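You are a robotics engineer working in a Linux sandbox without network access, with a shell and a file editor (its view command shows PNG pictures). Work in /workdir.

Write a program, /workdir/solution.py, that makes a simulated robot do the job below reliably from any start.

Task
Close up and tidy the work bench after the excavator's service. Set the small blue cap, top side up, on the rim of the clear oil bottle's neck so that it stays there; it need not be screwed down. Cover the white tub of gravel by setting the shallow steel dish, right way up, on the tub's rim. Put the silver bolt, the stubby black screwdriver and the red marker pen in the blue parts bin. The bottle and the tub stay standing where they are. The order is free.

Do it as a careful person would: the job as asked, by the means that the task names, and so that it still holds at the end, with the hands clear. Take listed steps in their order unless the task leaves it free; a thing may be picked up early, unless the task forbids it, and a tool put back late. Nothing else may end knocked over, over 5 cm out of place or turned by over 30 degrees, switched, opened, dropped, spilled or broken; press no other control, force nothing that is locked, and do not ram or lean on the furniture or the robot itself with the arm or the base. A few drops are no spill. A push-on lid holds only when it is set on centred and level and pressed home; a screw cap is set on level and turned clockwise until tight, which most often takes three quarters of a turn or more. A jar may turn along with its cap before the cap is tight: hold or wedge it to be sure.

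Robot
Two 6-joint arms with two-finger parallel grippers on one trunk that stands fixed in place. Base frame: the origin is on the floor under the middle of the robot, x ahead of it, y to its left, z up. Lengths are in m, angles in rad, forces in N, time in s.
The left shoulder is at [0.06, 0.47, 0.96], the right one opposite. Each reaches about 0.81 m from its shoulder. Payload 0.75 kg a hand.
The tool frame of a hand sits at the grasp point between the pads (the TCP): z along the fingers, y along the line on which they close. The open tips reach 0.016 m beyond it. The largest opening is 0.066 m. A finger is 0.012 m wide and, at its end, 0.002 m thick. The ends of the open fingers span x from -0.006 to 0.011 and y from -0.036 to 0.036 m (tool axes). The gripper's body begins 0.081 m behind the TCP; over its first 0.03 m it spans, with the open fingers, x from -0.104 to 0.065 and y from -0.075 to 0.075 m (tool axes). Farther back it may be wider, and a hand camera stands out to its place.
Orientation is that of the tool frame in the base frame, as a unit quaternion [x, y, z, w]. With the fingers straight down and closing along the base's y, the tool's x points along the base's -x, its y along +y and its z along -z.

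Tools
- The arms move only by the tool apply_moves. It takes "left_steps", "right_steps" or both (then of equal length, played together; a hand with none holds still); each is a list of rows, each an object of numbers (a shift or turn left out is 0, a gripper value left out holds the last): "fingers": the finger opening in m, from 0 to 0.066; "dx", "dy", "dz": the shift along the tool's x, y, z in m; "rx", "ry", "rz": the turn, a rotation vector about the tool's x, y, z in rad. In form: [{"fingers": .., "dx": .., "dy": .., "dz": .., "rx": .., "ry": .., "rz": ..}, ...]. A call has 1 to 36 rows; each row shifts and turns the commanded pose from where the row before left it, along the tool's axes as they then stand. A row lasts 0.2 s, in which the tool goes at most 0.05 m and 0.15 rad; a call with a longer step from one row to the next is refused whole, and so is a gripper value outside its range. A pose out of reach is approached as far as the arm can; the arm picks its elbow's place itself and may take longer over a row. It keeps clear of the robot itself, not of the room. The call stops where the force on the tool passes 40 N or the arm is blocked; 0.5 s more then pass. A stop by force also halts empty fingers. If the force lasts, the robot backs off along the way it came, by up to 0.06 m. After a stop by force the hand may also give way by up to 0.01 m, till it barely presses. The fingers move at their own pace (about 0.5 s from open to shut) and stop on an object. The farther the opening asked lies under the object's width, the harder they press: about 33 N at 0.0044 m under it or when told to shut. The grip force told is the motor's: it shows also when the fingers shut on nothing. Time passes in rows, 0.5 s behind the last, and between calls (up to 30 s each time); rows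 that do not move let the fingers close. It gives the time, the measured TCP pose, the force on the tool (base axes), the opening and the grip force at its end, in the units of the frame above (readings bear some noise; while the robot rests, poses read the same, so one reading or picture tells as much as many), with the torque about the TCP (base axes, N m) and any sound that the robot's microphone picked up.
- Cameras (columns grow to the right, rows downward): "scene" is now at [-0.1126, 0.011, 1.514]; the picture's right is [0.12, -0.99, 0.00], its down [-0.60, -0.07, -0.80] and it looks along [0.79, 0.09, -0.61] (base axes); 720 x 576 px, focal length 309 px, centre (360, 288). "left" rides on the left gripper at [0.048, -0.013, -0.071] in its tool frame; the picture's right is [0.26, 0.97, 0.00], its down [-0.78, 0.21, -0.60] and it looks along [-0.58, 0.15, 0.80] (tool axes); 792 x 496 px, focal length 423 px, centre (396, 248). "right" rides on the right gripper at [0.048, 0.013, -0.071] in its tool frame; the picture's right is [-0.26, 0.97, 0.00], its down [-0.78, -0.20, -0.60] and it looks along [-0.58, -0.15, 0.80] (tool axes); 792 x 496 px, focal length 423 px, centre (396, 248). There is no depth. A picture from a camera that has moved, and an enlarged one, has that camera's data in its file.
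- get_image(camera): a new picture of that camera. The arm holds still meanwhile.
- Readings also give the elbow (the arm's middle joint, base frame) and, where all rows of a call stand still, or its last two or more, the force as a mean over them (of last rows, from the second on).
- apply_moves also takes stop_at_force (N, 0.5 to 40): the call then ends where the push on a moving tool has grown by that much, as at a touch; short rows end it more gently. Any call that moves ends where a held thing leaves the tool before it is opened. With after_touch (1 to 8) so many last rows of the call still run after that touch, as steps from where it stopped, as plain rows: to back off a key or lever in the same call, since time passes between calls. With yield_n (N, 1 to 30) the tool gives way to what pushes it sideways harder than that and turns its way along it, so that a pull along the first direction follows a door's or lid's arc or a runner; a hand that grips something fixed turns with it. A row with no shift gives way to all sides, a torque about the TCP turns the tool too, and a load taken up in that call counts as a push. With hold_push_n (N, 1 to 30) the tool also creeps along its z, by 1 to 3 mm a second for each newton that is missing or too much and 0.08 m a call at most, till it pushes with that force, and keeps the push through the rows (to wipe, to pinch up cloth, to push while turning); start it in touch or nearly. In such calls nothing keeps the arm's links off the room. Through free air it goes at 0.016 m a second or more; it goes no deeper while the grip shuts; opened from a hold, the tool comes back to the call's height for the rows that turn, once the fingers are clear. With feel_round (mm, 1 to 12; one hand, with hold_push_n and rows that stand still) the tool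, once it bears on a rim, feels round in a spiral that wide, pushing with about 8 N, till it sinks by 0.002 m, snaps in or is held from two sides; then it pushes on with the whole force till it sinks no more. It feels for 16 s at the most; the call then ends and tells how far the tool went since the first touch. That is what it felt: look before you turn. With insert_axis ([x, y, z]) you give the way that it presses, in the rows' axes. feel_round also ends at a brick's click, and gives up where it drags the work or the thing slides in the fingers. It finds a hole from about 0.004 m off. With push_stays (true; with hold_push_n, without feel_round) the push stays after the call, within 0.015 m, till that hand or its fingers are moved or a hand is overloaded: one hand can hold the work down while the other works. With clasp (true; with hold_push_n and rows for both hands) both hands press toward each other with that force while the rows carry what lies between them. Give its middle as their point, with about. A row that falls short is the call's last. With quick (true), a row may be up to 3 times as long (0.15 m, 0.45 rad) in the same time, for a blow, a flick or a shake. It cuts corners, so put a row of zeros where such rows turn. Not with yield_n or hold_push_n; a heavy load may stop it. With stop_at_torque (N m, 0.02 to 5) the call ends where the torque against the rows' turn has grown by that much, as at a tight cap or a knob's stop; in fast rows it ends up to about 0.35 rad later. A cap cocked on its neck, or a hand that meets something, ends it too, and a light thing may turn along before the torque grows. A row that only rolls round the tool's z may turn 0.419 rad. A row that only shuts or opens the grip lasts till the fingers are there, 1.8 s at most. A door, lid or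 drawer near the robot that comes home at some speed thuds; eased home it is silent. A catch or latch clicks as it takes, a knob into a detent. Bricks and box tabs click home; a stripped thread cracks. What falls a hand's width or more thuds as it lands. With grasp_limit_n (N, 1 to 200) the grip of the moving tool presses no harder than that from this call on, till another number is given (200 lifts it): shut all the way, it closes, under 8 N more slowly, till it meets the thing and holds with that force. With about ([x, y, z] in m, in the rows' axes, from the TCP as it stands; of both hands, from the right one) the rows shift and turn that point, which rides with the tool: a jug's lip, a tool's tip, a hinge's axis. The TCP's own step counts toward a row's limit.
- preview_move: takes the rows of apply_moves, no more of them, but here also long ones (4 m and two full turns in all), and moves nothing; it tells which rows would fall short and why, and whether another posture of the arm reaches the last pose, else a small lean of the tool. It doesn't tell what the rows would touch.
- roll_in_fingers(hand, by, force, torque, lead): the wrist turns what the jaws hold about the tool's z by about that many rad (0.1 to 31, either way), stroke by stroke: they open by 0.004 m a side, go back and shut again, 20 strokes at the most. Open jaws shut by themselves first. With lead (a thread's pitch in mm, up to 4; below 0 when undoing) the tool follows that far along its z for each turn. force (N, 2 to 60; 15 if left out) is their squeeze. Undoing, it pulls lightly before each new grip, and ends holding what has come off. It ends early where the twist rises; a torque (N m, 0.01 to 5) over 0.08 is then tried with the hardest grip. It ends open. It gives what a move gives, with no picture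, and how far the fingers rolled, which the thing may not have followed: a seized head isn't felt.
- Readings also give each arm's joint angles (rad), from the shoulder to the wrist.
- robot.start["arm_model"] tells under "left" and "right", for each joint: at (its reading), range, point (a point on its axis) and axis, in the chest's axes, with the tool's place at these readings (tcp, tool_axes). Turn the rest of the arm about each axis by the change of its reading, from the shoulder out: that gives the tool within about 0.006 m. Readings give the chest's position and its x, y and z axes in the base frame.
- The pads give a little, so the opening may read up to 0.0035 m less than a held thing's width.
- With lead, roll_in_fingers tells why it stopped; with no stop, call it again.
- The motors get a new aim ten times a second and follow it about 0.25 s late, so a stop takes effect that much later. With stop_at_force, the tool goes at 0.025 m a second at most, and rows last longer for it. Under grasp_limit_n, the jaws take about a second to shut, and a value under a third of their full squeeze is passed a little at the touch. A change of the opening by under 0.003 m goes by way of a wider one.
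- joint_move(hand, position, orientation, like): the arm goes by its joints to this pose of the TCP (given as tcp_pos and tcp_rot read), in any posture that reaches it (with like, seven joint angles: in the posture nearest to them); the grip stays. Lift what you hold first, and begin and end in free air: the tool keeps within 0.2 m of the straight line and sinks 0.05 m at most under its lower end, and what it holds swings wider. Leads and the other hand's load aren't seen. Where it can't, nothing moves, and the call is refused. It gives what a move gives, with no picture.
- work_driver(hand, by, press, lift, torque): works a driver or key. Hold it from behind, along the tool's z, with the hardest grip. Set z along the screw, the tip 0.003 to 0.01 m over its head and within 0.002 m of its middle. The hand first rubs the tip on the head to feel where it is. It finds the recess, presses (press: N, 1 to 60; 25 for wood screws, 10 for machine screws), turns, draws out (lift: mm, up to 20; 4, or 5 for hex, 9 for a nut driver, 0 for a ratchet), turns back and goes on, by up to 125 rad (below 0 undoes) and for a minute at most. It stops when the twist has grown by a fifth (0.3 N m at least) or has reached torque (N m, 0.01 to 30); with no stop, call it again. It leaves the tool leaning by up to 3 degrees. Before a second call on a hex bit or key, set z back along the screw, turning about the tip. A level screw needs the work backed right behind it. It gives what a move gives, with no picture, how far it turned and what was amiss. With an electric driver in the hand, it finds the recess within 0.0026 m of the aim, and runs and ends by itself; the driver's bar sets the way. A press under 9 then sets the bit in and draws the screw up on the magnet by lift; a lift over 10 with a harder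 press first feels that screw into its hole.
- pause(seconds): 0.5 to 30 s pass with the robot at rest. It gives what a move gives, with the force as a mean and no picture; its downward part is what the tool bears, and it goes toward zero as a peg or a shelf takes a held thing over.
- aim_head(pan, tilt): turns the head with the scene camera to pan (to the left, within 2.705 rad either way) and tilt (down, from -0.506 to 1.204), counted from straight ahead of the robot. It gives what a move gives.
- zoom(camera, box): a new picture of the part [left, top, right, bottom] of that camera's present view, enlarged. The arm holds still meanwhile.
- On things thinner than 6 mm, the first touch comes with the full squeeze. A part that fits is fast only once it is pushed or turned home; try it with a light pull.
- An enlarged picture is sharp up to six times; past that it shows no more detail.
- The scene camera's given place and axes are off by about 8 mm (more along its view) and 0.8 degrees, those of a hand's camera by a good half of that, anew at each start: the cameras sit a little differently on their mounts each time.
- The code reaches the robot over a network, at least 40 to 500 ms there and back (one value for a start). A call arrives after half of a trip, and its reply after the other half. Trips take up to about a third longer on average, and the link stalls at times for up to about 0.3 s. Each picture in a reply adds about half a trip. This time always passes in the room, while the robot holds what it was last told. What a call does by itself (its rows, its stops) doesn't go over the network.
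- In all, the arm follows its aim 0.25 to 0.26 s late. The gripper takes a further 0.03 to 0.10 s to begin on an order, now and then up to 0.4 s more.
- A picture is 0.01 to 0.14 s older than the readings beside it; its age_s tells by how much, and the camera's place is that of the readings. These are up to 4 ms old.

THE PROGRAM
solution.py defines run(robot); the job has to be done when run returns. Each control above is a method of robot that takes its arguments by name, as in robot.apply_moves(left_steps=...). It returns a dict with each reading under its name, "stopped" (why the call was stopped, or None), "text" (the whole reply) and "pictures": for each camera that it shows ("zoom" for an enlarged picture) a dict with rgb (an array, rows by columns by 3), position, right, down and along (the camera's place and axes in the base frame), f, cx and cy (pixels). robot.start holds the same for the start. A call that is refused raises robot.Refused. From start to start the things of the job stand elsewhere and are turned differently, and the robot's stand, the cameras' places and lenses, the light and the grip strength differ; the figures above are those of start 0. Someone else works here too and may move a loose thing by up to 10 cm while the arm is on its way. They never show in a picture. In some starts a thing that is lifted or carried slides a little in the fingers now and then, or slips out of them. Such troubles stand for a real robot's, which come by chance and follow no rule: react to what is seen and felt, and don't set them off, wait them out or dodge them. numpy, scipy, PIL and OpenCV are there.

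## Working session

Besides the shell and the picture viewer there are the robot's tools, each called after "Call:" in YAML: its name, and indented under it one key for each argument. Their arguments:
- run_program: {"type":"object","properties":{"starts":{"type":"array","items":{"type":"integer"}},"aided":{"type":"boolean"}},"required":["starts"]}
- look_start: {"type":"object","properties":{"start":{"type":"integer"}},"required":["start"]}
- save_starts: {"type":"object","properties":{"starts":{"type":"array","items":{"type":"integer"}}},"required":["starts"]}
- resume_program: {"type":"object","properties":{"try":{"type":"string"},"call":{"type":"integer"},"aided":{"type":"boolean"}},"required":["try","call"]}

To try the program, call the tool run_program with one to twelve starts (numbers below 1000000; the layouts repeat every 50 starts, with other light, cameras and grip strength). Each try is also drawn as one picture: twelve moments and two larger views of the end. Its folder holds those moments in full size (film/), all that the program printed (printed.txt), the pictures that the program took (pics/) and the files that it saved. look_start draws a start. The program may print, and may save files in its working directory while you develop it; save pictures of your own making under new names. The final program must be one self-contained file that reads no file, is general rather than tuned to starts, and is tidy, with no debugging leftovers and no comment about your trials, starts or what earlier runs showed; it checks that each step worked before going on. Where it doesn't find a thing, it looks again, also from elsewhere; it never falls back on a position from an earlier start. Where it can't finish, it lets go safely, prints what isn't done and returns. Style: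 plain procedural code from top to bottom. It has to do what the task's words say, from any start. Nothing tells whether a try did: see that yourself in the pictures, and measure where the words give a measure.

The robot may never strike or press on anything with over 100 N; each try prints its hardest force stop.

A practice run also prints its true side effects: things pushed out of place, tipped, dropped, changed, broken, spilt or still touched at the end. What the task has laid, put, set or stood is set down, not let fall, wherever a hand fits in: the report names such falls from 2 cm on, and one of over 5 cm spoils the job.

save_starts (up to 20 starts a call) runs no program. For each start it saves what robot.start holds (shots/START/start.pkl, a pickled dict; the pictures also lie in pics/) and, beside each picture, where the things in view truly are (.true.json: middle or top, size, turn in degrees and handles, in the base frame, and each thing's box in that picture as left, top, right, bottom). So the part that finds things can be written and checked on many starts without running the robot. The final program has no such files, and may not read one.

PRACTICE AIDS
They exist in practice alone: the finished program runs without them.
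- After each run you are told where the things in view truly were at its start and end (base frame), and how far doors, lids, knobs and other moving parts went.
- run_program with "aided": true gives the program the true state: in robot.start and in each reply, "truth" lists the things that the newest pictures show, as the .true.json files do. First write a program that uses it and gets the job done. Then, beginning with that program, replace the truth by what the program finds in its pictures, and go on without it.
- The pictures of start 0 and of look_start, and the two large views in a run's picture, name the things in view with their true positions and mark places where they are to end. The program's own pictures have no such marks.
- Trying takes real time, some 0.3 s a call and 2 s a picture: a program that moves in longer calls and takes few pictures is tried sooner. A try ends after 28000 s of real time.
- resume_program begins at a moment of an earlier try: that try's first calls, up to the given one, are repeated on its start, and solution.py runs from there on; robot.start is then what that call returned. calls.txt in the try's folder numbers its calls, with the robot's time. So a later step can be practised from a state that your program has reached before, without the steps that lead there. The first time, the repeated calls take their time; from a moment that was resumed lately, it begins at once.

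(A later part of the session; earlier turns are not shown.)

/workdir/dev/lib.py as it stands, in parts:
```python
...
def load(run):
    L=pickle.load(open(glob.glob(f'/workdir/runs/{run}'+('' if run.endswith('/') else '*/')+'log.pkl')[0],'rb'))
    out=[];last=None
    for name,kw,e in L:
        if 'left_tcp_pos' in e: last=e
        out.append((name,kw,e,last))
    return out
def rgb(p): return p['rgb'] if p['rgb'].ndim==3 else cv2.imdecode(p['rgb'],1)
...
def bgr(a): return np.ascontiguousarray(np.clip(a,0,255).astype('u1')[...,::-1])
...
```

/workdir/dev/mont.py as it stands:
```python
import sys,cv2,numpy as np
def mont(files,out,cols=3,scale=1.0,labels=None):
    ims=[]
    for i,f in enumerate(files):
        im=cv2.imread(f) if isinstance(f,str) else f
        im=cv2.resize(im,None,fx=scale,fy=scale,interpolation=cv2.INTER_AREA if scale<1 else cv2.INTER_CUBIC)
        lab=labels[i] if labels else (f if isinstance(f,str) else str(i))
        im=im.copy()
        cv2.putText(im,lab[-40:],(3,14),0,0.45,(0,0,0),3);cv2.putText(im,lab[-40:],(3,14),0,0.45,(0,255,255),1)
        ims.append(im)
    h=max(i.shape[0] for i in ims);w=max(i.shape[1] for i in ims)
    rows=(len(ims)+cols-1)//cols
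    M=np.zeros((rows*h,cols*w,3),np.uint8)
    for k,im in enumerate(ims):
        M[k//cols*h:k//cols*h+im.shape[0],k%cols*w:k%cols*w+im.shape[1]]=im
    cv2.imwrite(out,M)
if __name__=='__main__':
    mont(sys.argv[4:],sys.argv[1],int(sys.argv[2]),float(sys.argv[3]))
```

```bash
cd /workdir && cat dev/e5.py dev/dbg.py dev/lib.py dev/build.sh
```

```text
TN={'lid':'cap','bottle of hydraulic oil':'bottle','steel parts dish':'dish','tub of model gravel':'tub','marker pen':'marker','parts bin':'bin','stubby screwdriver':'screwdriver','bolt':'bolt'}
def truth(S,name):
    return S.robot.truth[[k for k,v in TN.items() if v==name][0]]
def use_truth(S,skip=()):
    for k,n in TN.items():
        t=S.robot.truth.get(k)
        if t and n not in skip:
            T=standing(*t['centre'][:2],np.radians(t['yaw']-(90 if n=='bin' else 0)),t['foot_top_z'][0])
            if n in S.things and length(T[:2,3]-S.things[n][:2,3])>0.005: print('   MOVED',n,S.things[n][:3,3],T[:3,3],'call',S.robot.n)
            S.things[n]=T
def bare_room(S,p):
    d=np.minimum(p[:,0]-S.edge,0.72-p[:,0])
    for n,T in S.things.items():
        if n==S.busy: continue
        for pr in (PRISMS[n] if n!='bin' else [(0,0,*BIN_HALF,0,0)]): d=np.minimum(d,beside(pr,T,p[:,:2]))
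    return d
def travel(S,hand,goal,load=NO_LOAD,name=None):
    first,last=plan_way(S,hand,goal,load,name)
    for q,pace in ((first,0.5),(last,1.0),(goal,0.5)):
        if miss(S,hand,q)>0.006 and follow(S,hand,[q],pace): raise Trouble('stopped')
def snap(S,hand,tag,tie=True):
    shot=hand_shot(S,hand); S.robot.log[-1][1]['tag']=tag
    if tie:
        t=tie_to_map(S,shot,15)
        if t: S.ties.append(t); refit_calibration(S)
        print('   snap',S.robot.n,tag,t and len(t.pixels))
    return shot
def park(S,h):
    travel(S,h,joints_for(h,frame([0.3,SHOULDER[h][1],1.19],pointing(0,0,0))))
def calibrate(S):
    for h in HANDS: follow(S,h,[joints_for(h,frame([0.3,SHOULDER[h][1],1.19],pointing(0,0,0)))])
    S.reply=S.robot.aim_head(pan=0.0,tilt=0.77)
    S.scene=scene_shot(S); draw_map(S); use_truth(S)
    S.edge=np.clip(min(T[0,3] for T in S.things.values())-0.04,0.26,0.41)
    shots=[]
    for h in HANDS:
        sg=1 if h=='left' else -1; mine=[]
        for p,lean,roll in (([0.33,0.42,1.17],0,0),([0.5,0.40,1.17],0.3,1.5),([0.5,0.1,1.17],0.6,-1.0),([0.42,0.2,1.17],0.2,2.6),([0.42,0.25,1.17],0.2,-1.4)):
            p=np.array(p)*[1,sg,1]
            follow(S,h,[joints_for(h,frame(p,pointing(bearing(h,p),lean,roll*sg)))])
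            shot=hand_shot(S,h); mine.append(shot)
            tie=tie_to_map(S,shot,60)
            if tie: S.ties.append(tie); refit_calibration(S)
        S.fingertips.append(fingertip_pixels(S,mine)); shots+=mine
        park(S,h)
    draw_map(S); S.ties=[t for t in (tie_to_map(S,s,6) for s in shots) if t]; refit_calibration(S)
    print('ties',len(S.ties)); draw_map(S)
def pick(S,plan):
    hand,name=plan.hand,plan.name; grip=GRIPS[name]
    set_fingers(S,hand,grip.opening)
    way=grip_way(hand,S.things[name]@plan.grip)
    travel(S,hand,plan_look(S,hand,carry(S.things[name],surface_points(name)),way[1],0.26 if name=='dish' else 0.2,name))
    before=S.things[name]; snap(S,hand,'wide '+name); use_truth(S)
    if length(before[:2,3]-S.things[name][:2,3])>0.01: raise Trouble('moved')
    travel(S,hand,way[1]); snap(S,hand,'near '+name); use_truth(S)
    if length(before[:2,3]-S.things[name][:2,3])>0.01: raise Trouble('moved')
    way=grip_way(hand,S.things[name]@plan.grip); tool=tool_at(hand,way[0])
    print('   aim',hover(S,hand,way[0],0.01,PAD)); snap(S,hand,'hover '+name,False)
    print('   low',lower(S,hand,tool[2,3]), (true_tool(S,hand)-tool)[:3,3]); snap(S,hand,'at '+name,False); print(truth(S,name))
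    gap=set_fingers(S,hand,0); print('   gap',gap,S.reply[hand+'_gripper_force']); snap(S,hand,'shut '+name,False); print(truth(S,name))
    follow(S,hand,[way[2]],0.4); snap(S,hand,'lifted '+name,False); print(truth(S,name),finger_gap(S,hand))
    if truth(S,name)['centre'][2]<0.9+0.02+AXIS_HEIGHT.get(name,0.008): raise Trouble('missed')
def tour(S,plan,count):
    hand,name=plan.hand,plan.name; load=carry(np.linalg.inv(plan.hold),surface_points(name))
    rng=np.random.default_rng(1); space=free_space(others(S,name)); done=0
    while done<count:
        p=rng.uniform([0.3,-0.6,0.95],[0.68,0.1,1.2])
        q=joints_for(hand,frame(p,pointing(bearing(hand,p)+rng.normal()*0.6,rng.uniform(-0.1,0.8),0)@turn(2,rng.uniform(-3,3))))
        if np.isnan(q).any() or crowding(space,hand,q[None],0.034,load)>0: continue
        travel(S,hand,q,load,name); hand_shot(S,hand); S.robot.log[-1][1]['tag']='tour'; done+=1
def held_error(S,plan):
    t=truth(S,plan.name); mid=[[0,0,AXIS_HEIGHT.get(plan.name) or RINGS[plan.name][-1][0]/2]]
    return np.array(t['centre'])-carry(true_tool(S,plan.hand)@np.linalg.inv(plan.hold),np.array(mid))[0]
def place(S,plan):
    hand,name,goal=plan.hand,plan.name,plan.goal; load=carry(np.linalg.inv(plan.hold),surface_points(name))
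    way=goal_way(hand,plan.target@plan.hold)
    if goal!='bench':
        pts=surface_points(goal); pts=pts[pts[:,2]>pts[:,2].max()-0.03]
        travel(S,hand,plan_look(S,hand,carry(S.things[goal],pts),way[1],0.3 if goal=='bin' else 0.22,goal,load,name),load,name)
        snap(S,hand,'wide '+goal); use_truth(S,[name])
    print('   placing',plan_placing(S,plan),plan.numbers[5:11])
    way=goal_way(hand,plan.target@plan.hold)
    travel(S,hand,way[1],load,name); snap(S,hand,'over '+goal,False)
    err=held_error(S,plan); print('   held error',err,truth(S,name))
    tool=shifted(plan.target@plan.hold,-err*(1 if name not in RODS else 0)+(OFFSET.get(name,np.zeros(3))))
    q=joints_for(hand,tool); point=np.linalg.inv(plan.hold)[:3,3]
    print('   aim',hover(S,hand,q,0.012,point)); snap(S,hand,'hover '+goal,False); print(truth(S,name),truth(S,goal) if goal!='bench' else '')
    for dz in ((0,) if goal=='bin' else (0.003,-0.003,-0.009,-0.015)):
        left=lower(S,hand,tool[2,3]+dz); snap(S,hand,'down '+goal,False); print('   low',dz,left,S.reply[hand+'_ft_force'],truth(S,name))
        if left>0.005: break
    set_fingers(S,hand,GRIPS[name].opening); snap(S,hand,'open '+goal,False); print(truth(S,name))
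    back=grip_way(hand,true_tool(S,hand))
    follow(S,hand,[back[2] if goal=='bin' or np.isnan(back[1]).any() else back[1]],0.3); snap(S,hand,'left '+goal,False); print(truth(S,name))
OFFSET={}
ORDER=['cap','marker','screwdriver','bolt','dish']; TOUR=36
def run(robot):
    robot=Logged(robot)
    S=SimpleNamespace(robot=robot,reply=robot.start,calibration=np.zeros(42),lag={h:np.zeros(6) for h in HANDS},ties=[],fingertips=[],things={},detours=dict.fromkeys(GOALS,0))
    try:
        calibrate(S)
        for name in ORDER:
            S.busy=name
            for attempt in range(3):
                plan=choose_transfer(S,name); print('PLAN',name,plan.hand,plan.goal,plan.cost,plan.numbers)
                if not plan.cost<BLOCKED: break
                try:
                    pick(S,plan)
                    if name=='cap' and TOUR: tour(S,plan,TOUR)
                    place(S,plan); use_truth(S)
                    if plan.goal=='bin': del S.things[name]; TN.pop([k for k,v in TN.items() if v==name][0])
                    park(S,plan.hand)
                    if plan.goal!='bench': break
                    S.detours[name]+=1
                except Trouble as e:
                    print('TROUBLE',e,S.reply['text'][:300]); set_fingers(S,plan.hand,GRIPS[name].opening); use_truth(S); park(S,plan.hand); scene_shot(S); use_truth(S)
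        scene_shot(S)
    finally:
        pickle.dump(S.calibration,open('cal.pkl','wb')); robot.save()
import pickle, time
class Logged:
    def __init__(s,robot):
        s._r=robot; s.start=robot.start; s.Refused=robot.Refused; s.log=[('start',{},robot.start)]; s.truth={}; s.n=0; s.pic=2
        for t in robot.start.get('truth') or []: s.truth[t['name']]=t
    def __getattr__(s,name):
        def f(**kw):
            r=getattr(s._r,name)(**kw); s.n+=1
            for t in r.get('truth') or []: s.truth[t['name']]=dict(t,call=s.n)
            s.log.append((name,kw,r))
            if r.get('stopped') or 'out of reach' in r['text']: print('   !! call',s.n,r.get('stopped'),[l for l in r['text'].split('\n') if 'reach' in l])
            return r
        return f
    def save(s):
        out=[]
        for name,kw,r in s.log:
            e={k:v for k,v in r.items() if k!='pictures'}
            e['pictures']={c:dict(p,rgb=cv2.imencode('.png',p['rgb'])[1]) for c,p in r.get('pictures',{}).items()}
            out.append((name,kw,e))
        pickle.dump(out,open('log.pkl','wb'))
np.set_printoptions(suppress=True,linewidth=200,precision=4)
import sys,pickle,glob,json,os,re
sys.path.insert(0,'/workdir/dev')
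from mont import mont
src=''.join(open(f).read() for f in sorted(glob.glob('/workdir/parts/p*.py')))
exec(compile(src,'parts','exec'),globals())
np.set_printoptions(suppress=True,linewidth=200,precision=4)
def load(run):
    L=pickle.load(open(glob.glob(f'/workdir/runs/{run}'+('' if run.endswith('/') else '*/')+'log.pkl')[0],'rb'))
    out=[];last=None
    for name,kw,e in L:
        if 'left_tcp_pos' in e: last=e
        out.append((name,kw,e,last))
    return out
def rgb(p): return p['rgb'] if p['rgb'].ndim==3 else cv2.imdecode(p['rgb'],1)
class Replay:
    def __init__(s,entries): s.e=list(entries)
    def _next(s,**kw):
        e=s.e.pop(0)[2]
        return dict(e,pictures={c:dict(p,rgb=rgb(p)) for c,p in e['pictures'].items()})
    zoom=get_image=_next
def shot_at(S,L,k):
    S.robot=Replay([L[k]]); S.reply=L[k][3]
    return hand_shot(S,L[k][1]['camera'])
def scene_at(S,L,k):
    S.robot=Replay(L[k:k+8]); return scene_shot(S)
def bgr(a): return np.ascontiguousarray(np.clip(a,0,255).astype('u1')[...,::-1])
TN={'lid':'cap','bottle of hydraulic oil':'bottle','steel parts dish':'dish','tub of model gravel':'tub','marker pen':'marker','parts bin':'bin','stubby screwdriver':'screwdriver','bolt':'bolt'}
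def truth_things(ts):
    return {TN[t['name']]:standing(*t['centre'][:2],np.radians(t['yaw']-(90 if t['name']=='parts bin' else 0)),t['foot_top_z'][0]) for t in ts if t['name'] in TN}
def layout(n):
    ts=[]
    for f in glob.glob(f'/workdir/shots/{n}/pics/*.true.json'): ts+=json.load(open(f))['things']
    return truth_things(ts)
def plot_layout(things,extra=None,sc=600):
    im=np.full((int(.65*sc),int(1.3*sc),3),255,'u1')
    px=lambda p:np.int32(np.c_[(0.68-p[:,1])*sc,(0.88-p[:,0])*sc])
    for h in HANDS:
        for r in (0.5,0.587,0.7): cv2.polylines(im,[px(heading(np.linspace(-1.6,1.6,60))*r+SHOULDER[h])],False,(220,220,220))
    for n,T in things.items():
        X,Y=np.meshgrid(np.arange(im.shape[1]),np.arange(im.shape[0]))
        P=np.stack([0.88-Y/sc,0.68-X/sc,0*X+T[2,3]+0.001],-1)
        im[np.min([beside(pr,T,P[...,:2]) for pr in PRISMS[n]],0)<=0.0005]=dict(bin=(200,0,0),marker=(0,0,255),screwdriver=(0,0,0),bolt=(0,150,0),cap=(255,100,0),dish=(150,150,150),tub=(200,220,200),bottle=(0,160,255))[n]
        if n=='bin': cv2.polylines(im,[px(carry(T,np.array([[.113,-.07,0],[.113,.07,0]])))],False,(255,200,100),5)
    return im
def dataset(run):
    """S with scene, and list of (k, tag, shot, truth things)"""
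    d=glob.glob(f'/workdir/runs/{run}'+('' if run.endswith('/') else '*/')+'log.pkl')[0][:-8]; L=load(run)
    S=SimpleNamespace(calibration=pickle.load(open(d+('/cal2.pkl' if run=='007' else '/cal.pkl'),'rb')),ties=[],fingertips=[],things={})
    k0=[i for i,e in enumerate(L) if e[0]=='zoom'][0]
    S.scene=scene_at(S,L,k0); out=[]; T={}
    for k,e in enumerate(L):
        T.update(truth_things(e[2].get('truth') or []))
        if k==k0+7: out.append((k,'scene',S.scene,dict(T)))
        if e[0]=='get_image': out.append((k,e[1].get('tag') or 'cal',shot_at(S,L,k),dict(T)))
    return S,out
RUNS=['009_start%d/'%n for n in range(4,16)]
def crop(S,shot,pts,size=200,pad=1.3):
    px=project(true_camera(S,shot),pts); c=(px.min(0)+px.max(0))/2; r=max(np.ptp(px,axis=0).max()*pad/2,20); s=size/2/r
    M=np.array([[s,0,size/2-c[0]*s],[0,s,size/2-c[1]*s]])
    return cv2.warpAffine(bgr(shot.rgb),M,(size,size),flags=cv2.INTER_CUBIC),M
def overlay(S,shot,name,pose,size=300,pad=1.4,pts=None,view=None):
    pts=carry(pose,surface_points(name) if pts is None else pts)
    im,M=crop(S,shot,pts,size,pad); cam=true_camera(S,shot); view=view or sight(S,shot)
    points,normals,offsets,prof=edge_profiles(view,name,pose,2*STEP[name])
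    px=project(cam,carry(pose,points))@M[:,:2].T+M[:,2]
    for p,v in zip(px,prof[len(offsets)//2]):
        cv2.circle(im,tuple(np.int32(np.clip(p,-1e4,1e4)*8)),9,(255,0,255) if np.isnan(v) else (0,int(255*min(1,2*v)),int(255*min(1,2-2*v))),-1,cv2.LINE_AA,3)
    return im
def yaw_of(T): return np.arctan2(T[1,0],T[0,0])
def perr(name,P,T):
    a=(yaw_of(P)-yaw_of(T)+np.pi)%(2*np.pi)-np.pi if name in RODS+('bin',) else 0
    return np.r_[1000*(P-T)[:2,3],np.degrees(a)]
#!/bin/bash
# usage: build.sh [dev files appended]
cd /workdir; cat parts/p*.py "$@" > solution.py; python3 -m py_compile solution.py && wc -l solution.py
```

```bash
cd /workdir && cat dev/e6.py; cat dev/mont.py; ls runs/008_start3 runs/007_start3; cat runs/008_start3/printed.txt | head -80
```

```text
def run(robot):
    robot=Logged(robot)
    S=SimpleNamespace(robot=robot,reply=robot.start,calibration=pickle.load(open('/workdir/runs/007_start3/cal.pkl','rb')),lag={h:np.zeros(6) for h in HANDS},ties=[],fingertips=[],things={})
    h='right'
    try:
        S.reply=robot.pause(seconds=0.5); hand_shot(S,h)
        T=true_tool(S,h); c=np.array(truth(S,'cap')['centre']); print(c,T)
        base=shifted(T,np.array([0.532,-0.300,1.096])-c); point=(np.linalg.inv(T)@np.r_[c,1])[:3]
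        for off in [(0,0),(-1,0),(-2,0),(-3,0),(1,0),(2,0),(0,-1),(0,-2),(0,-3),(0,1),(0,2),(-1,-1)]:
            tool=shifted(base,np.r_[off,0]*0.001); q=joints_for(h,tool)
            follow(S,h,[at_height(h,true_joints(S,h),tool[2,3]+0.025)],0.3)
            e=hover(S,h,q,0.008,point); take_aim(S,h,tool,point,0.0004)
            hand_shot(S,h); S.robot.log[-1][1]['tag']='hover %s'%(off,)
            out=[]
            for dz in (0,-0.005,-0.01,-0.016):
                lower(S,h,tool[2,3]+dz); t=truth(S,'cap')
                out.append((list(np.round((carry(true_tool(S,h),point[None])[0]-[0.532,-0.3,1.096])*1000,1).tolist()),t['centre'],t['tilt']))
                if dz in (0,-0.016): hand_shot(S,h); S.robot.log[-1][1]['tag']='down %s'%(off,)
            print(off,truth(S,'bottle')['centre'],truth(S,'bottle')['tilt']); 
            for o in out: print('    ',o)
    finally: robot.save()
import sys,cv2,numpy as np
def mont(files,out,cols=3,scale=1.0,labels=None):
    ims=[]
    for i,f in enumerate(files):
        im=cv2.imread(f) if isinstance(f,str) else f
        im=cv2.resize(im,None,fx=scale,fy=scale,interpolation=cv2.INTER_AREA if scale<1 else cv2.INTER_CUBIC)
        lab=labels[i] if labels else (f if isinstance(f,str) else str(i))
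        im=im.copy()
        cv2.putText(im,lab[-40:],(3,14),0,0.45,(0,0,0),3);cv2.putText(im,lab[-40:],(3,14),0,0.45,(0,255,255),1)
        ims.append(im)
    h=max(i.shape[0] for i in ims);w=max(i.shape[1] for i in ims)
    rows=(len(ims)+cols-1)//cols
    M=np.zeros((rows*h,cols*w,3),np.uint8)
    for k,im in enumerate(ims):
        M[k//cols*h:k//cols*h+im.shape[0],k%cols*w:k%cols*w+im.shape[1]]=im
    cv2.imwrite(out,M)
if __name__=='__main__':
    mont(sys.argv[4:],sys.argv[1],int(sys.argv[2]),float(sys.argv[3]))
runs/007_start3:
cal.pkl
cal2.pkl
calls.txt
film
film.png
log.pkl
pics
printed.txt
solution.py

runs/008_start3:
calls.txt
film
film.png
log.pkl
pics
printed.txt
solution.py
[ 0.53  -0.301  1.105] [[-0.8983 -0.3366  0.2824  0.5308]
 [-0.3203  0.9417  0.1034 -0.3074]
 [-0.3008  0.0025 -0.9537  1.1173]
 [ 0.      0.      0.      1.    ]]
(0, 0) [0.535, -0.299, 0.995] 2
     ([1.3, -0.3, -0.5], [0.533, -0.3, 1.096], 2)
     ([1.9, -0.1, 0.4], [0.534, -0.3, 1.096], 2)
     ([4.6, 1.3, -10.3], [0.536, -0.299, 1.087], 1)
     ([5.5, 1.1, -9.9], [0.537, -0.299, 1.087], 1)
(-1, 0) [0.534, -0.3, 0.994] 1
     ([-0.9, -0.2, 0.1], [0.531, -0.301, 1.097], 0)
     ([1.6, -0.2, -6.5], [0.533, -0.301, 1.09], 1)
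     ([2.9, 0.7, -9.8], [0.534, -0.3, 1.087], 1)
     ([3.6, 0.5, -10.2], [0.535, -0.3, 1.087], 1)
(-2, 0) [0.532, -0.299, 0.994] 1
     ([-0.0, 0.9, 0.2], [0.531, -0.3, 1.097], 0)
     ([1.7, 2.4, -9.9], [0.533, -0.299, 1.087], 1)
     ([1.7, 2.4, -9.9], [0.533, -0.298, 1.087], 1)
     ([2.5, 2.6, -10.3], [0.534, -0.298, 1.087], 1)
(-3, 0) [0.533, -0.301, 0.994] 1
     ([-4.5, 0.8, -1.0], [0.527, -0.3, 1.096], 1)
     ([-3.2, 1.2, -0.5], [0.528, -0.299, 1.096], 1)
     ([-3.0, 1.3, -1.0], [0.529, -0.299, 1.096], 1)
     ([-0.7, 1.6, -1.3], [0.531, -0.299, 1.096], 1)
(1, 0) [0.531, -0.301, 0.994] 0
     ([1.0, 1.6, -1.3], [0.533, -0.299, 1.096], 1)
     ([1.7, 1.8, -0.5], [0.533, -0.299, 1.096], 1)
     ([3.4, 1.9, -2.3], [0.535, -0.298, 1.096], 2)
     ([7.5, 2.4, -12.2], [0.538, -0.298, 1.089], 37)
(2, 0) [0.523, -0.305, 0.994] 0
     ([3.0, 1.2, -2.1], [0.534, -0.3, 1.099], 36)
     ([4.4, 1.1, -7.1], [0.535, -0.299, 1.093], 37)
     ([5.3, 1.4, -10.7], [0.536, -0.299, 1.09], 37)
     ([6.0, 1.2, -11.6], [0.537, -0.299, 1.09], 37)
(0, -1) [0.523, -0.305, 0.994] 0
     ([0.7, -0.1, -6.4], [0.531, -0.301, 1.094], 37)
     ([-0.0, 0.3, -5.2], [0.531, -0.301, 1.096], 37)
     ([1.7, 0.9, -10.6], [0.532, -0.3, 1.09], 38)
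     ([2.1, -0.1, -11.1], [0.533, -0.301, 1.09], 38)
(0, -2) [0.523, -0.305, 0.994] 0
     ([2.1, -1.1, -2.9], [0.533, -0.302, 1.098], 36)
     ([3.0, -1.0, -6.5], [0.534, -0.302, 1.095], 37)
     ([4.6, -0.5, -10.3], [0.535, -0.301, 1.091], 37)
     ([5.6, 0.9, -10.4], [0.536, -0.3, 1.09], 37)
(0, -3) [0.523, -0.305, 0.994] 0
     ([0.3, -2.9, -1.0], [0.531, -0.304, 1.1], 35)
     ([0.8, -3.2, -5.8], [0.531, -0.304, 1.095], 36)
     ([1.8, -2.4, -9.6], [0.533, -0.303, 1.09], 37)
     ([2.5, -1.7, -11.2], [0.533, -0.302, 1.09], 37)
(0, 1) [0.523, -0.305, 0.994] 0
     ([1.2, 0.9, -1.0], [0.531, -0.3, 1.1], 36)
     ([2.3, 1.2, -7.3], [0.533, -0.299, 1.093], 37)
     ([3.0, 1.3, -9.7], [0.534, -0.299, 1.091], 37)
     ([4.3, 0.8, -11.0], [0.535, -0.3, 1.09], 37)
(0, 2) [0.523, -0.305, 0.994] 0
     ([0.7, 1.4, -5.2], [0.531, -0.299, 1.095], 37)
     ([0.9, 1.5, -7.0], [0.531, -0.299, 1.094], 37)
     ([3.1, 1.4, -9.5], [0.534, -0.299, 1.091], 38)
     ([4.8, 1.3, -11.2], [0.536, -0.3, 1.09], 37)
(-1, -1) [0.523, -0.305, 0.994] 0
     ([1.0, -0.4, -3.3], [0.532, -0.301, 1.097], 36)
     ([2.1, -0.1, -10.4], [0.533, -0.301, 1.09], 37)
     ([2.5, -1.0, -10.5], [0.533, -0.301, 1.09], 37)
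     ([4.6, 0.3, -11.5], [0.535, -0.3, 1.09], 37)
```

```bash
cd /workdir && cat runs/007_start3/printed.txt | cut -c1-260 | head -150; cat dev/tags.py
```

```text
ties 10
PLAN cap right bottle 0.1893081155108107 [ 0.5494 -0.597  -0.2766 -0.3749  0.      0.      0.     -1.9777  0.      0.      0.      0.    ]
   snap 36 wide cap 40
   snap 38 near cap 40
   aim 0.0004922437437273399
   low -0.00037449320099136596 [-0.0002 -0.0003 -0.0004]
{'name': 'lid', 'centre': [0.44, -0.4, 0.908], 'size': [0.034, 0.034, 0.016], 'yaw': -90.0, 'tilt': 0, 'foot_top_z': [0.9, 0.916], 'call': 43}
   gap 0.0323 24.2
{'name': 'lid', 'centre': [0.439, -0.395, 0.908], 'size': [0.034, 0.034, 0.016], 'yaw': -90.0, 'tilt': 0, 'foot_top_z': [0.9, 0.916], 'call': 45}
{'name': 'lid', 'centre': [0.438, -0.397, 0.948], 'size': [0.034, 0.034, 0.016], 'yaw': -90.0, 'tilt': 1, 'foot_top_z': [0.939, 0.956], 'call': 47} 0.0323
   snap 136 wide bottle 33
   placing 0.09797826959194741 [ 0.      0.     -1.9912  0.      0.      0.    ]
   held error [-0.0012  0.0056  0.0011] {'name': 'lid', 'centre': [0.531, -0.293, 1.134], 'size': [0.034, 0.034, 0.016], 'yaw': -80.0, 'tilt': 0, 'foot_top_z': [1.126, 1.143], 'call': 138}
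   aim 0.0006211757218548459
{'name': 'lid', 'centre': [0.53, -0.301, 1.105], 'size': [0.034, 0.034, 0.016], 'yaw': -80.0, 'tilt': 1, 'foot_top_z': [1.097, 1.113], 'call': 142} {'name': 'bottle of hydraulic oil', 'centre': [0.532, -0.3, 0.994], 'size': [0.068, 0.068, 0.188], 'yaw': 35.0, 
   low 0.003 -0.002259541782806629 [-13.4, -4.6, -6.4] {'name': 'lid', 'centre': [0.532, -0.299, 1.096], 'size': [0.034, 0.034, 0.016], 'yaw': -80.0, 'tilt': 0, 'foot_top_z': [1.088, 1.104], 'call': 144}
   low -0.003 0.0031224311713207165 [-17.4, -6.6, -3.4] {'name': 'lid', 'centre': [0.533, -0.299, 1.096], 'size': [0.034, 0.034, 0.016], 'yaw': -80.0, 'tilt': 0, 'foot_top_z': [1.088, 1.104], 'call': 146}
   low -0.009 0.008839001873204522 [-18.6, -7.3, 0.2] {'name': 'lid', 'centre': [0.534, -0.299, 1.096], 'size': [0.034, 0.034, 0.016], 'yaw': -80.0, 'tilt': 2, 'foot_top_z': [1.087, 1.104], 'call': 148}
{'name': 'lid', 'centre': [0.533, -0.297, 1.091], 'size': [0.034, 0.034, 0.016], 'yaw': -77.0, 'tilt': 20, 'foot_top_z': [1.075, 1.106], 'call': 150}
{'name': 'lid', 'centre': [0.533, -0.297, 1.091], 'size': [0.034, 0.034, 0.016], 'yaw': -77.0, 'tilt': 20, 'foot_top_z': [1.075, 1.106], 'call': 152}
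   MOVED cap [ 0.44 -0.4   0.9 ] [ 0.533 -0.297  1.075] call 152
PLAN marker left bin 3.3325308194789933 [-0.6563 -0.6373 -0.2183  0.4547 -0.0102  0.0042 -0.0344 -1.6572 -0.0791  0.0003  0.0023  0.    ]
   snap 158 wide marker 13
   snap 160 near marker None
   aim 0.0007460386651904473
   low -0.0014103803196405806 [-0.0004 -0.0006 -0.0014]
{'name': 'marker pen', 'centre': [0.419, 0.429, 0.908], 'size': [0.135, 0.02, 0.018], 'yaw': -104.0, 'tilt': 54, 'foot_top_z': [0.894, 0.922], 'call': 166}
   gap 0.0156 24.1
{'name': 'marker pen', 'centre': [0.417, 0.429, 0.908], 'size': [0.135, 0.02, 0.018], 'yaw': -102.0, 'tilt': 47, 'foot_top_z': [0.895, 0.922], 'call': 168}
{'name': 'marker pen', 'centre': [0.417, 0.429, 0.948], 'size': [0.135, 0.02, 0.018], 'yaw': -102.0, 'tilt': 47, 'foot_top_z': [0.934, 0.962], 'call': 170} 0.0156
   snap 173 wide bin 40
   placing 3.1211489072236245 [-0.0048 -0.0343 -1.5914  0.03    0.0002  0.002 ]
   held error [-0.0072  0.0081  0.0131] {'name': 'marker pen', 'centre': [0.378, 0.218, 0.971], 'size': [0.135, 0.02, 0.018], 'yaw': -89.0, 'tilt': 65, 'foot_top_z': [0.907, 1.034], 'call': 176}
   aim 0.0022224495370092717
{'name': 'marker pen', 'centre': [0.377, 0.224, 0.96], 'size': [0.135, 0.02, 0.018], 'yaw': -94.0, 'tilt': 65, 'foot_top_z': [0.899, 1.021], 'call': 185} {'name': 'parts bin', 'centre': [0.389, 0.25, 0.962], 'size': [0.15, 0.235, 0.125], 'yaw': 94.0, 'tilt': 0
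   low 0 -0.0001558056454111778 [-5.9, 2.0, 16.1] {'name': 'marker pen', 'centre': [0.377, 0.225, 0.96], 'size': [0.135, 0.02, 0.018], 'yaw': -93.0, 'tilt': 66, 'foot_top_z': [0.899, 1.021], 'call': 187}
{'name': 'marker pen', 'centre': [0.387, 0.252, 0.912], 'size': [0.135, 0.02, 0.018], 'yaw': -91.0, 'tilt': 36, 'foot_top_z': [0.899, 0.926], 'call': 189}
{'name': 'marker pen', 'centre': [0.385, 0.253, 0.912], 'size': [0.135, 0.02, 0.018], 'yaw': -91.0, 'tilt': 36, 'foot_top_z': [0.899, 0.926], 'call': 191}
   MOVED marker [0.428 0.427 0.9  ] [0.385 0.253 0.899] call 191
   MOVED bin [0.388 0.248 0.9  ] [0.385 0.252 0.9  ] call 191
PLAN screwdriver left bin 0.586653895705051 [-0.5426  0.4058 -0.044   0.1723 -0.0263 -0.0067 -0.0003  1.6096 -0.0027  0.0034  0.002   0.    ]
   snap 197 wide screwdriver 35
   snap 200 near screwdriver 17
   aim 0.00037713544489656145
   low -0.0031790230046483403 [ 0.0001 -0.0015 -0.0032]
{'name': 'stubby screwdriver', 'centre': [0.365, 0.046, 0.916], 'size': [0.095, 0.036, 0.033], 'yaw': 59.0, 'tilt': 0, 'foot_top_z': [0.9, 0.933], 'handles': [[0.352, 0.024, 0.916]], 'call': 208}
   gap 0.0334 23.8
{'name': 'stubby screwdriver', 'centre': [0.363, 0.048, 0.917], 'size': [0.095, 0.036, 0.033], 'yaw': 55.0, 'tilt': 2, 'foot_top_z': [0.899, 0.934], 'handles': [[0.348, 0.026, 0.916]], 'call': 210}
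{'name': 'stubby screwdriver', 'centre': [0.362, 0.049, 0.959], 'size': [0.095, 0.036, 0.033], 'yaw': 55.0, 'tilt': 2, 'foot_top_z': [0.941, 0.977], 'handles': [[0.347, 0.027, 0.959]], 'call': 212} 0.0334
   snap 215 wide bin 40
   placing 0.5441565223392533 [-0.0137 -0.0001  1.613  -0.0063  0.0035  0.002 ]
   held error [-0.0045  0.0056  0.0016] {'name': 'stubby screwdriver', 'centre': [0.368, 0.252, 0.965], 'size': [0.095, 0.036, 0.033], 'yaw': 93.0, 'tilt': 3, 'foot_top_z': [0.947, 0.983], 'handles': [[0.369, 0.226, 0.965]], 'call': 218}
   aim 0.00019172219246781202
{'name': 'stubby screwdriver', 'centre': [0.368, 0.255, 0.937], 'size': [0.095, 0.036, 0.033], 'yaw': 93.0, 'tilt': 4, 'foot_top_z': [0.918, 0.956], 'handles': [[0.369, 0.229, 0.937]], 'call': 221} {'name': 'parts bin', 'centre': [0.385, 0.252, 0.962], 'size':
   low 0 0.011308226759778606 [-2.8, 0.8, 21.5] {'name': 'stubby screwdriver', 'centre': [0.366, 0.255, 0.937], 'size': [0.095, 0.036, 0.033], 'yaw': 93.0, 'tilt': 4, 'foot_top_z': [0.917, 0.956], 'handles': [[0.367, 0.229, 0.937]], 'call': 223}
{'name': 'stubby screwdriver', 'centre': [0.36, 0.254, 0.922], 'size': [0.095, 0.036, 0.033], 'yaw': 91.0, 'tilt': 34, 'foot_top_z': [0.896, 0.947], 'handles': [[0.361, 0.228, 0.922]], 'call': 225}
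{'name': 'stubby screwdriver', 'centre': [0.357, 0.254, 0.921], 'size': [0.095, 0.036, 0.033], 'yaw': 91.0, 'tilt': 42, 'foot_top_z': [0.894, 0.948], 'handles': [[0.358, 0.229, 0.922]], 'call': 227}
   MOVED screwdriver [0.365 0.046 0.9  ] [0.357 0.254 0.894] call 227
PLAN bolt left bin 0.654580236339943 [-0.5037  0.0337 -0.0801 -0.2404 -0.0013 -0.0077 -0.0228  1.668  -0.0027  0.0769  0.002   0.    ]
   snap 232 wide bolt 40
   snap 234 near bolt 40
   aim 0.0004505029954561957
   low -0.001943063807701595 [ 0.0001 -0.0005 -0.0019]
{'name': 'bolt', 'centre': [0.304, -0.029, 0.909], 'size': [0.058, 0.02, 0.017], 'yaw': 178.0, 'tilt': 0, 'foot_top_z': [0.9, 0.917], 'call': 239}
   gap 0.0084 24.0
{'name': 'bolt', 'centre': [0.305, -0.024, 0.909], 'size': [0.058, 0.02, 0.017], 'yaw': 178.0, 'tilt': 5, 'foot_top_z': [0.899, 0.919], 'call': 241}
{'name': 'bolt', 'centre': [0.305, -0.025, 0.954], 'size': [0.058, 0.02, 0.017], 'yaw': 178.0, 'tilt': 5, 'foot_top_z': [0.944, 0.964], 'call': 243} 0.0084
   snap 246 wide bin 38
   placing 0.6070388583626869 [-0.0103 -0.0233  1.6849 -0.004   0.0769  0.002 ]
   held error [-0.0052  0.0004  0.0047] {'name': 'bolt', 'centre': [0.366, 0.231, 0.96], 'size': [0.058, 0.02, 0.017], 'yaw': 100.0, 'tilt': 7, 'foot_top_z': [0.947, 0.972], 'call': 249}
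   aim 0.00042960521477619743
{'name': 'bolt', 'centre': [0.371, 0.229, 0.93], 'size': [0.058, 0.02, 0.017], 'yaw': 100.0, 'tilt': 7, 'foot_top_z': [0.918, 0.943], 'call': 254} {'name': 'parts bin', 'centre': [0.356, 0.252, 0.962], 'size': [0.15, 0.235, 0.125], 'yaw': 93.0, 'tilt': 0, 'foo
   low 0 0.011954110672991236 [-11.1, 12.6, 29.9] {'name': 'bolt', 'centre': [0.374, 0.228, 0.93], 'size': [0.058, 0.02, 0.017], 'yaw': 100.0, 'tilt': 7, 'foot_top_z': [0.917, 0.943], 'call': 256}
{'name': 'bolt', 'centre': [0.359, 0.231, 0.925], 'size': [0.058, 0.02, 0.017], 'yaw': 111.0, 'tilt': 47, 'foot_top_z': [0.905, 0.945], 'call': 258}
{'name': 'bolt', 'centre': [0.337, 0.226, 0.91], 'size': [0.058, 0.02, 0.017], 'yaw': 80.0, 'tilt': 120, 'foot_top_z': [0.893, 0.926], 'call': 260}
   MOVED bin [0.384 0.252 0.9  ] [0.343 0.255 0.9  ] call 260
   MOVED bolt [ 0.304 -0.029  0.9  ] [0.337 0.226 0.893] call 260
PLAN dish right tub 0.616121950222928 [-0.9693 -0.7578 -0.3565  0.462   0.      0.      0.     -1.4499  0.      0.      0.      0.    ]
   snap 266 wide dish 14
   snap 269 near dish None
   aim 0.00032542355688408575
   low -0.009369350723114067 [-0.0016 -0.001  -0.0094]
{'name': 'steel parts dish', 'centre': [0.52, 0.06, 0.921], 'size': [0.15, 0.146, 0.042], 'yaw': -90.0, 'tilt': 0, 'foot_top_z': [0.9, 0.942], 'call': 276}
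   gap 0.0034 24.0
{'name': 'steel parts dish', 'centre': [0.517, 0.063, 0.924], 'size': [0.15, 0.146, 0.042], 'yaw': -85.0, 'tilt': 4, 'foot_top_z': [0.897, 0.951], 'call': 278}
{'name': 'steel parts dish', 'centre': [0.51, 0.069, 0.967], 'size': [0.15, 0.146, 0.042], 'yaw': -83.0, 'tilt': 2, 'foot_top_z': [0.943, 0.991], 'call': 280} 0.0034
   snap 284 wide tub None
   placing 0.2845374319853524 [ 0.      0.     -1.4604  0.      0.      0.    ]
   held error [-0.0026  0.009   0.0005] {'name': 'steel parts dish', 'centre': [0.493, -0.097, 1.045], 'size': [0.15, 0.146, 0.042], 'yaw': -102.0, 'tilt': 1, 'foot_top_z': [1.022, 1.068], 'call': 286}
   aim 0.00045183775768988974
{'name': 'steel parts dish', 'centre': [0.491, -0.108, 1.022], 'size': [0.15, 0.146, 0.042], 'yaw': -101.0, 'tilt': 2, 'foot_top_z': [0.998, 1.046], 'call': 293} {'name': 'tub of model gravel', 'centre': [0.493, -0.106, 0.943], 'size': [0.116, 0.113, 0.085], '
   low 0.003 -0.0036686975539088618 [-7.0, -7.8, -4.2] {'name': 'steel parts dish', 'centre': [0.493, -0.107, 1.006], 'size': [0.15, 0.146, 0.042], 'yaw': -101.0, 'tilt': 1, 'foot_top_z': [0.984, 1.029], 'call': 295}
   low -0.003 -0.0010931608939614978 [-1.8, -2.7, 1.8] {'name': 'steel parts dish', 'centre': [0.493, -0.107, 1.003], 'size': [0.15, 0.146, 0.042], 'yaw': -101.0, 'tilt': 1, 'foot_top_z': [0.98, 1.025], 'call': 297}
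   low -0.009 -0.0028392056679920064 [-6.2, -4.4, -0.6] {'name': 'steel parts dish', 'centre': [0.494, -0.107, 0.996], 'size': [0.15, 0.146, 0.042], 'yaw': -101.0, 'tilt': 0, 'foot_top_z': [0.975, 1.017], 'call': 299}
   low -0.015 0.0029950535987672833 [-6.1, -7.2, 0.3] {'name': 'steel parts dish', 'centre': [0.494, -0.107, 0.995], 'size': [0.15, 0.146, 0.042], 'yaw': -101.0, 'tilt': 0, 'foot_top_z': [0.974, 1.017], 'call': 301}
{'name': 'steel parts dish', 'centre': [0.494, -0.107, 0.996], 'size': [0.15, 0.146, 0.042], 'yaw': -102.0, 'tilt': 0, 'foot_top_z': [0.975, 1.017], 'call': 303}
{'name': 'steel parts dish', 'centre': [0.494, -0.107, 0.996], 'size': [0.15, 0.146, 0.042], 'yaw': -102.0, 'tilt': 0, 'foot_top_z': [0.975, 1.017], 'call': 305}
   MOVED dish [0.52 0.06 0.9 ] [ 0.494 -0.107  0.975] call 305
exec(open('/workdir/dev/lib.py').read())
L=load(sys.argv[1]); pat=sys.argv[2]; sc=float(sys.argv[3]) if len(sys.argv)>3 else 0.8
ks=[k for k,e in enumerate(L) if e[0]=='get_image' and re.search(pat,e[1].get('tag',''))]
mont([bgr(rgb(list(L[k][2]['pictures'].values())[0])) for k in ks],'/workdir/view/m.png',int(sys.argv[4]) if len(sys.argv)>4 else 3,sc,[f"{k} {L[k][1].get('tag')}" for k in ks])
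```

```bash
cd /workdir && cat > dev/t5.py <<'EOF'
exec(open('/workdir/dev/lib.py').read())
L=load('007')
ims=[];labs=[]
for k in [48,137,139,143,145,151,153]:
    for kk in (k-1,k,k+1):
        if L[kk][0]=='get_image':
            ims.append(bgr(rgb(list(L[kk][2]['pictures'].values())[0]))[60:420,200:620]); labs.append(f"{kk} {L[kk][1].get('tag')}"); break
mont(ims[:6],'view/m.png',3,1.3,labs)
EOF
python3 dev/t5.py
```

```text
(no output)
```

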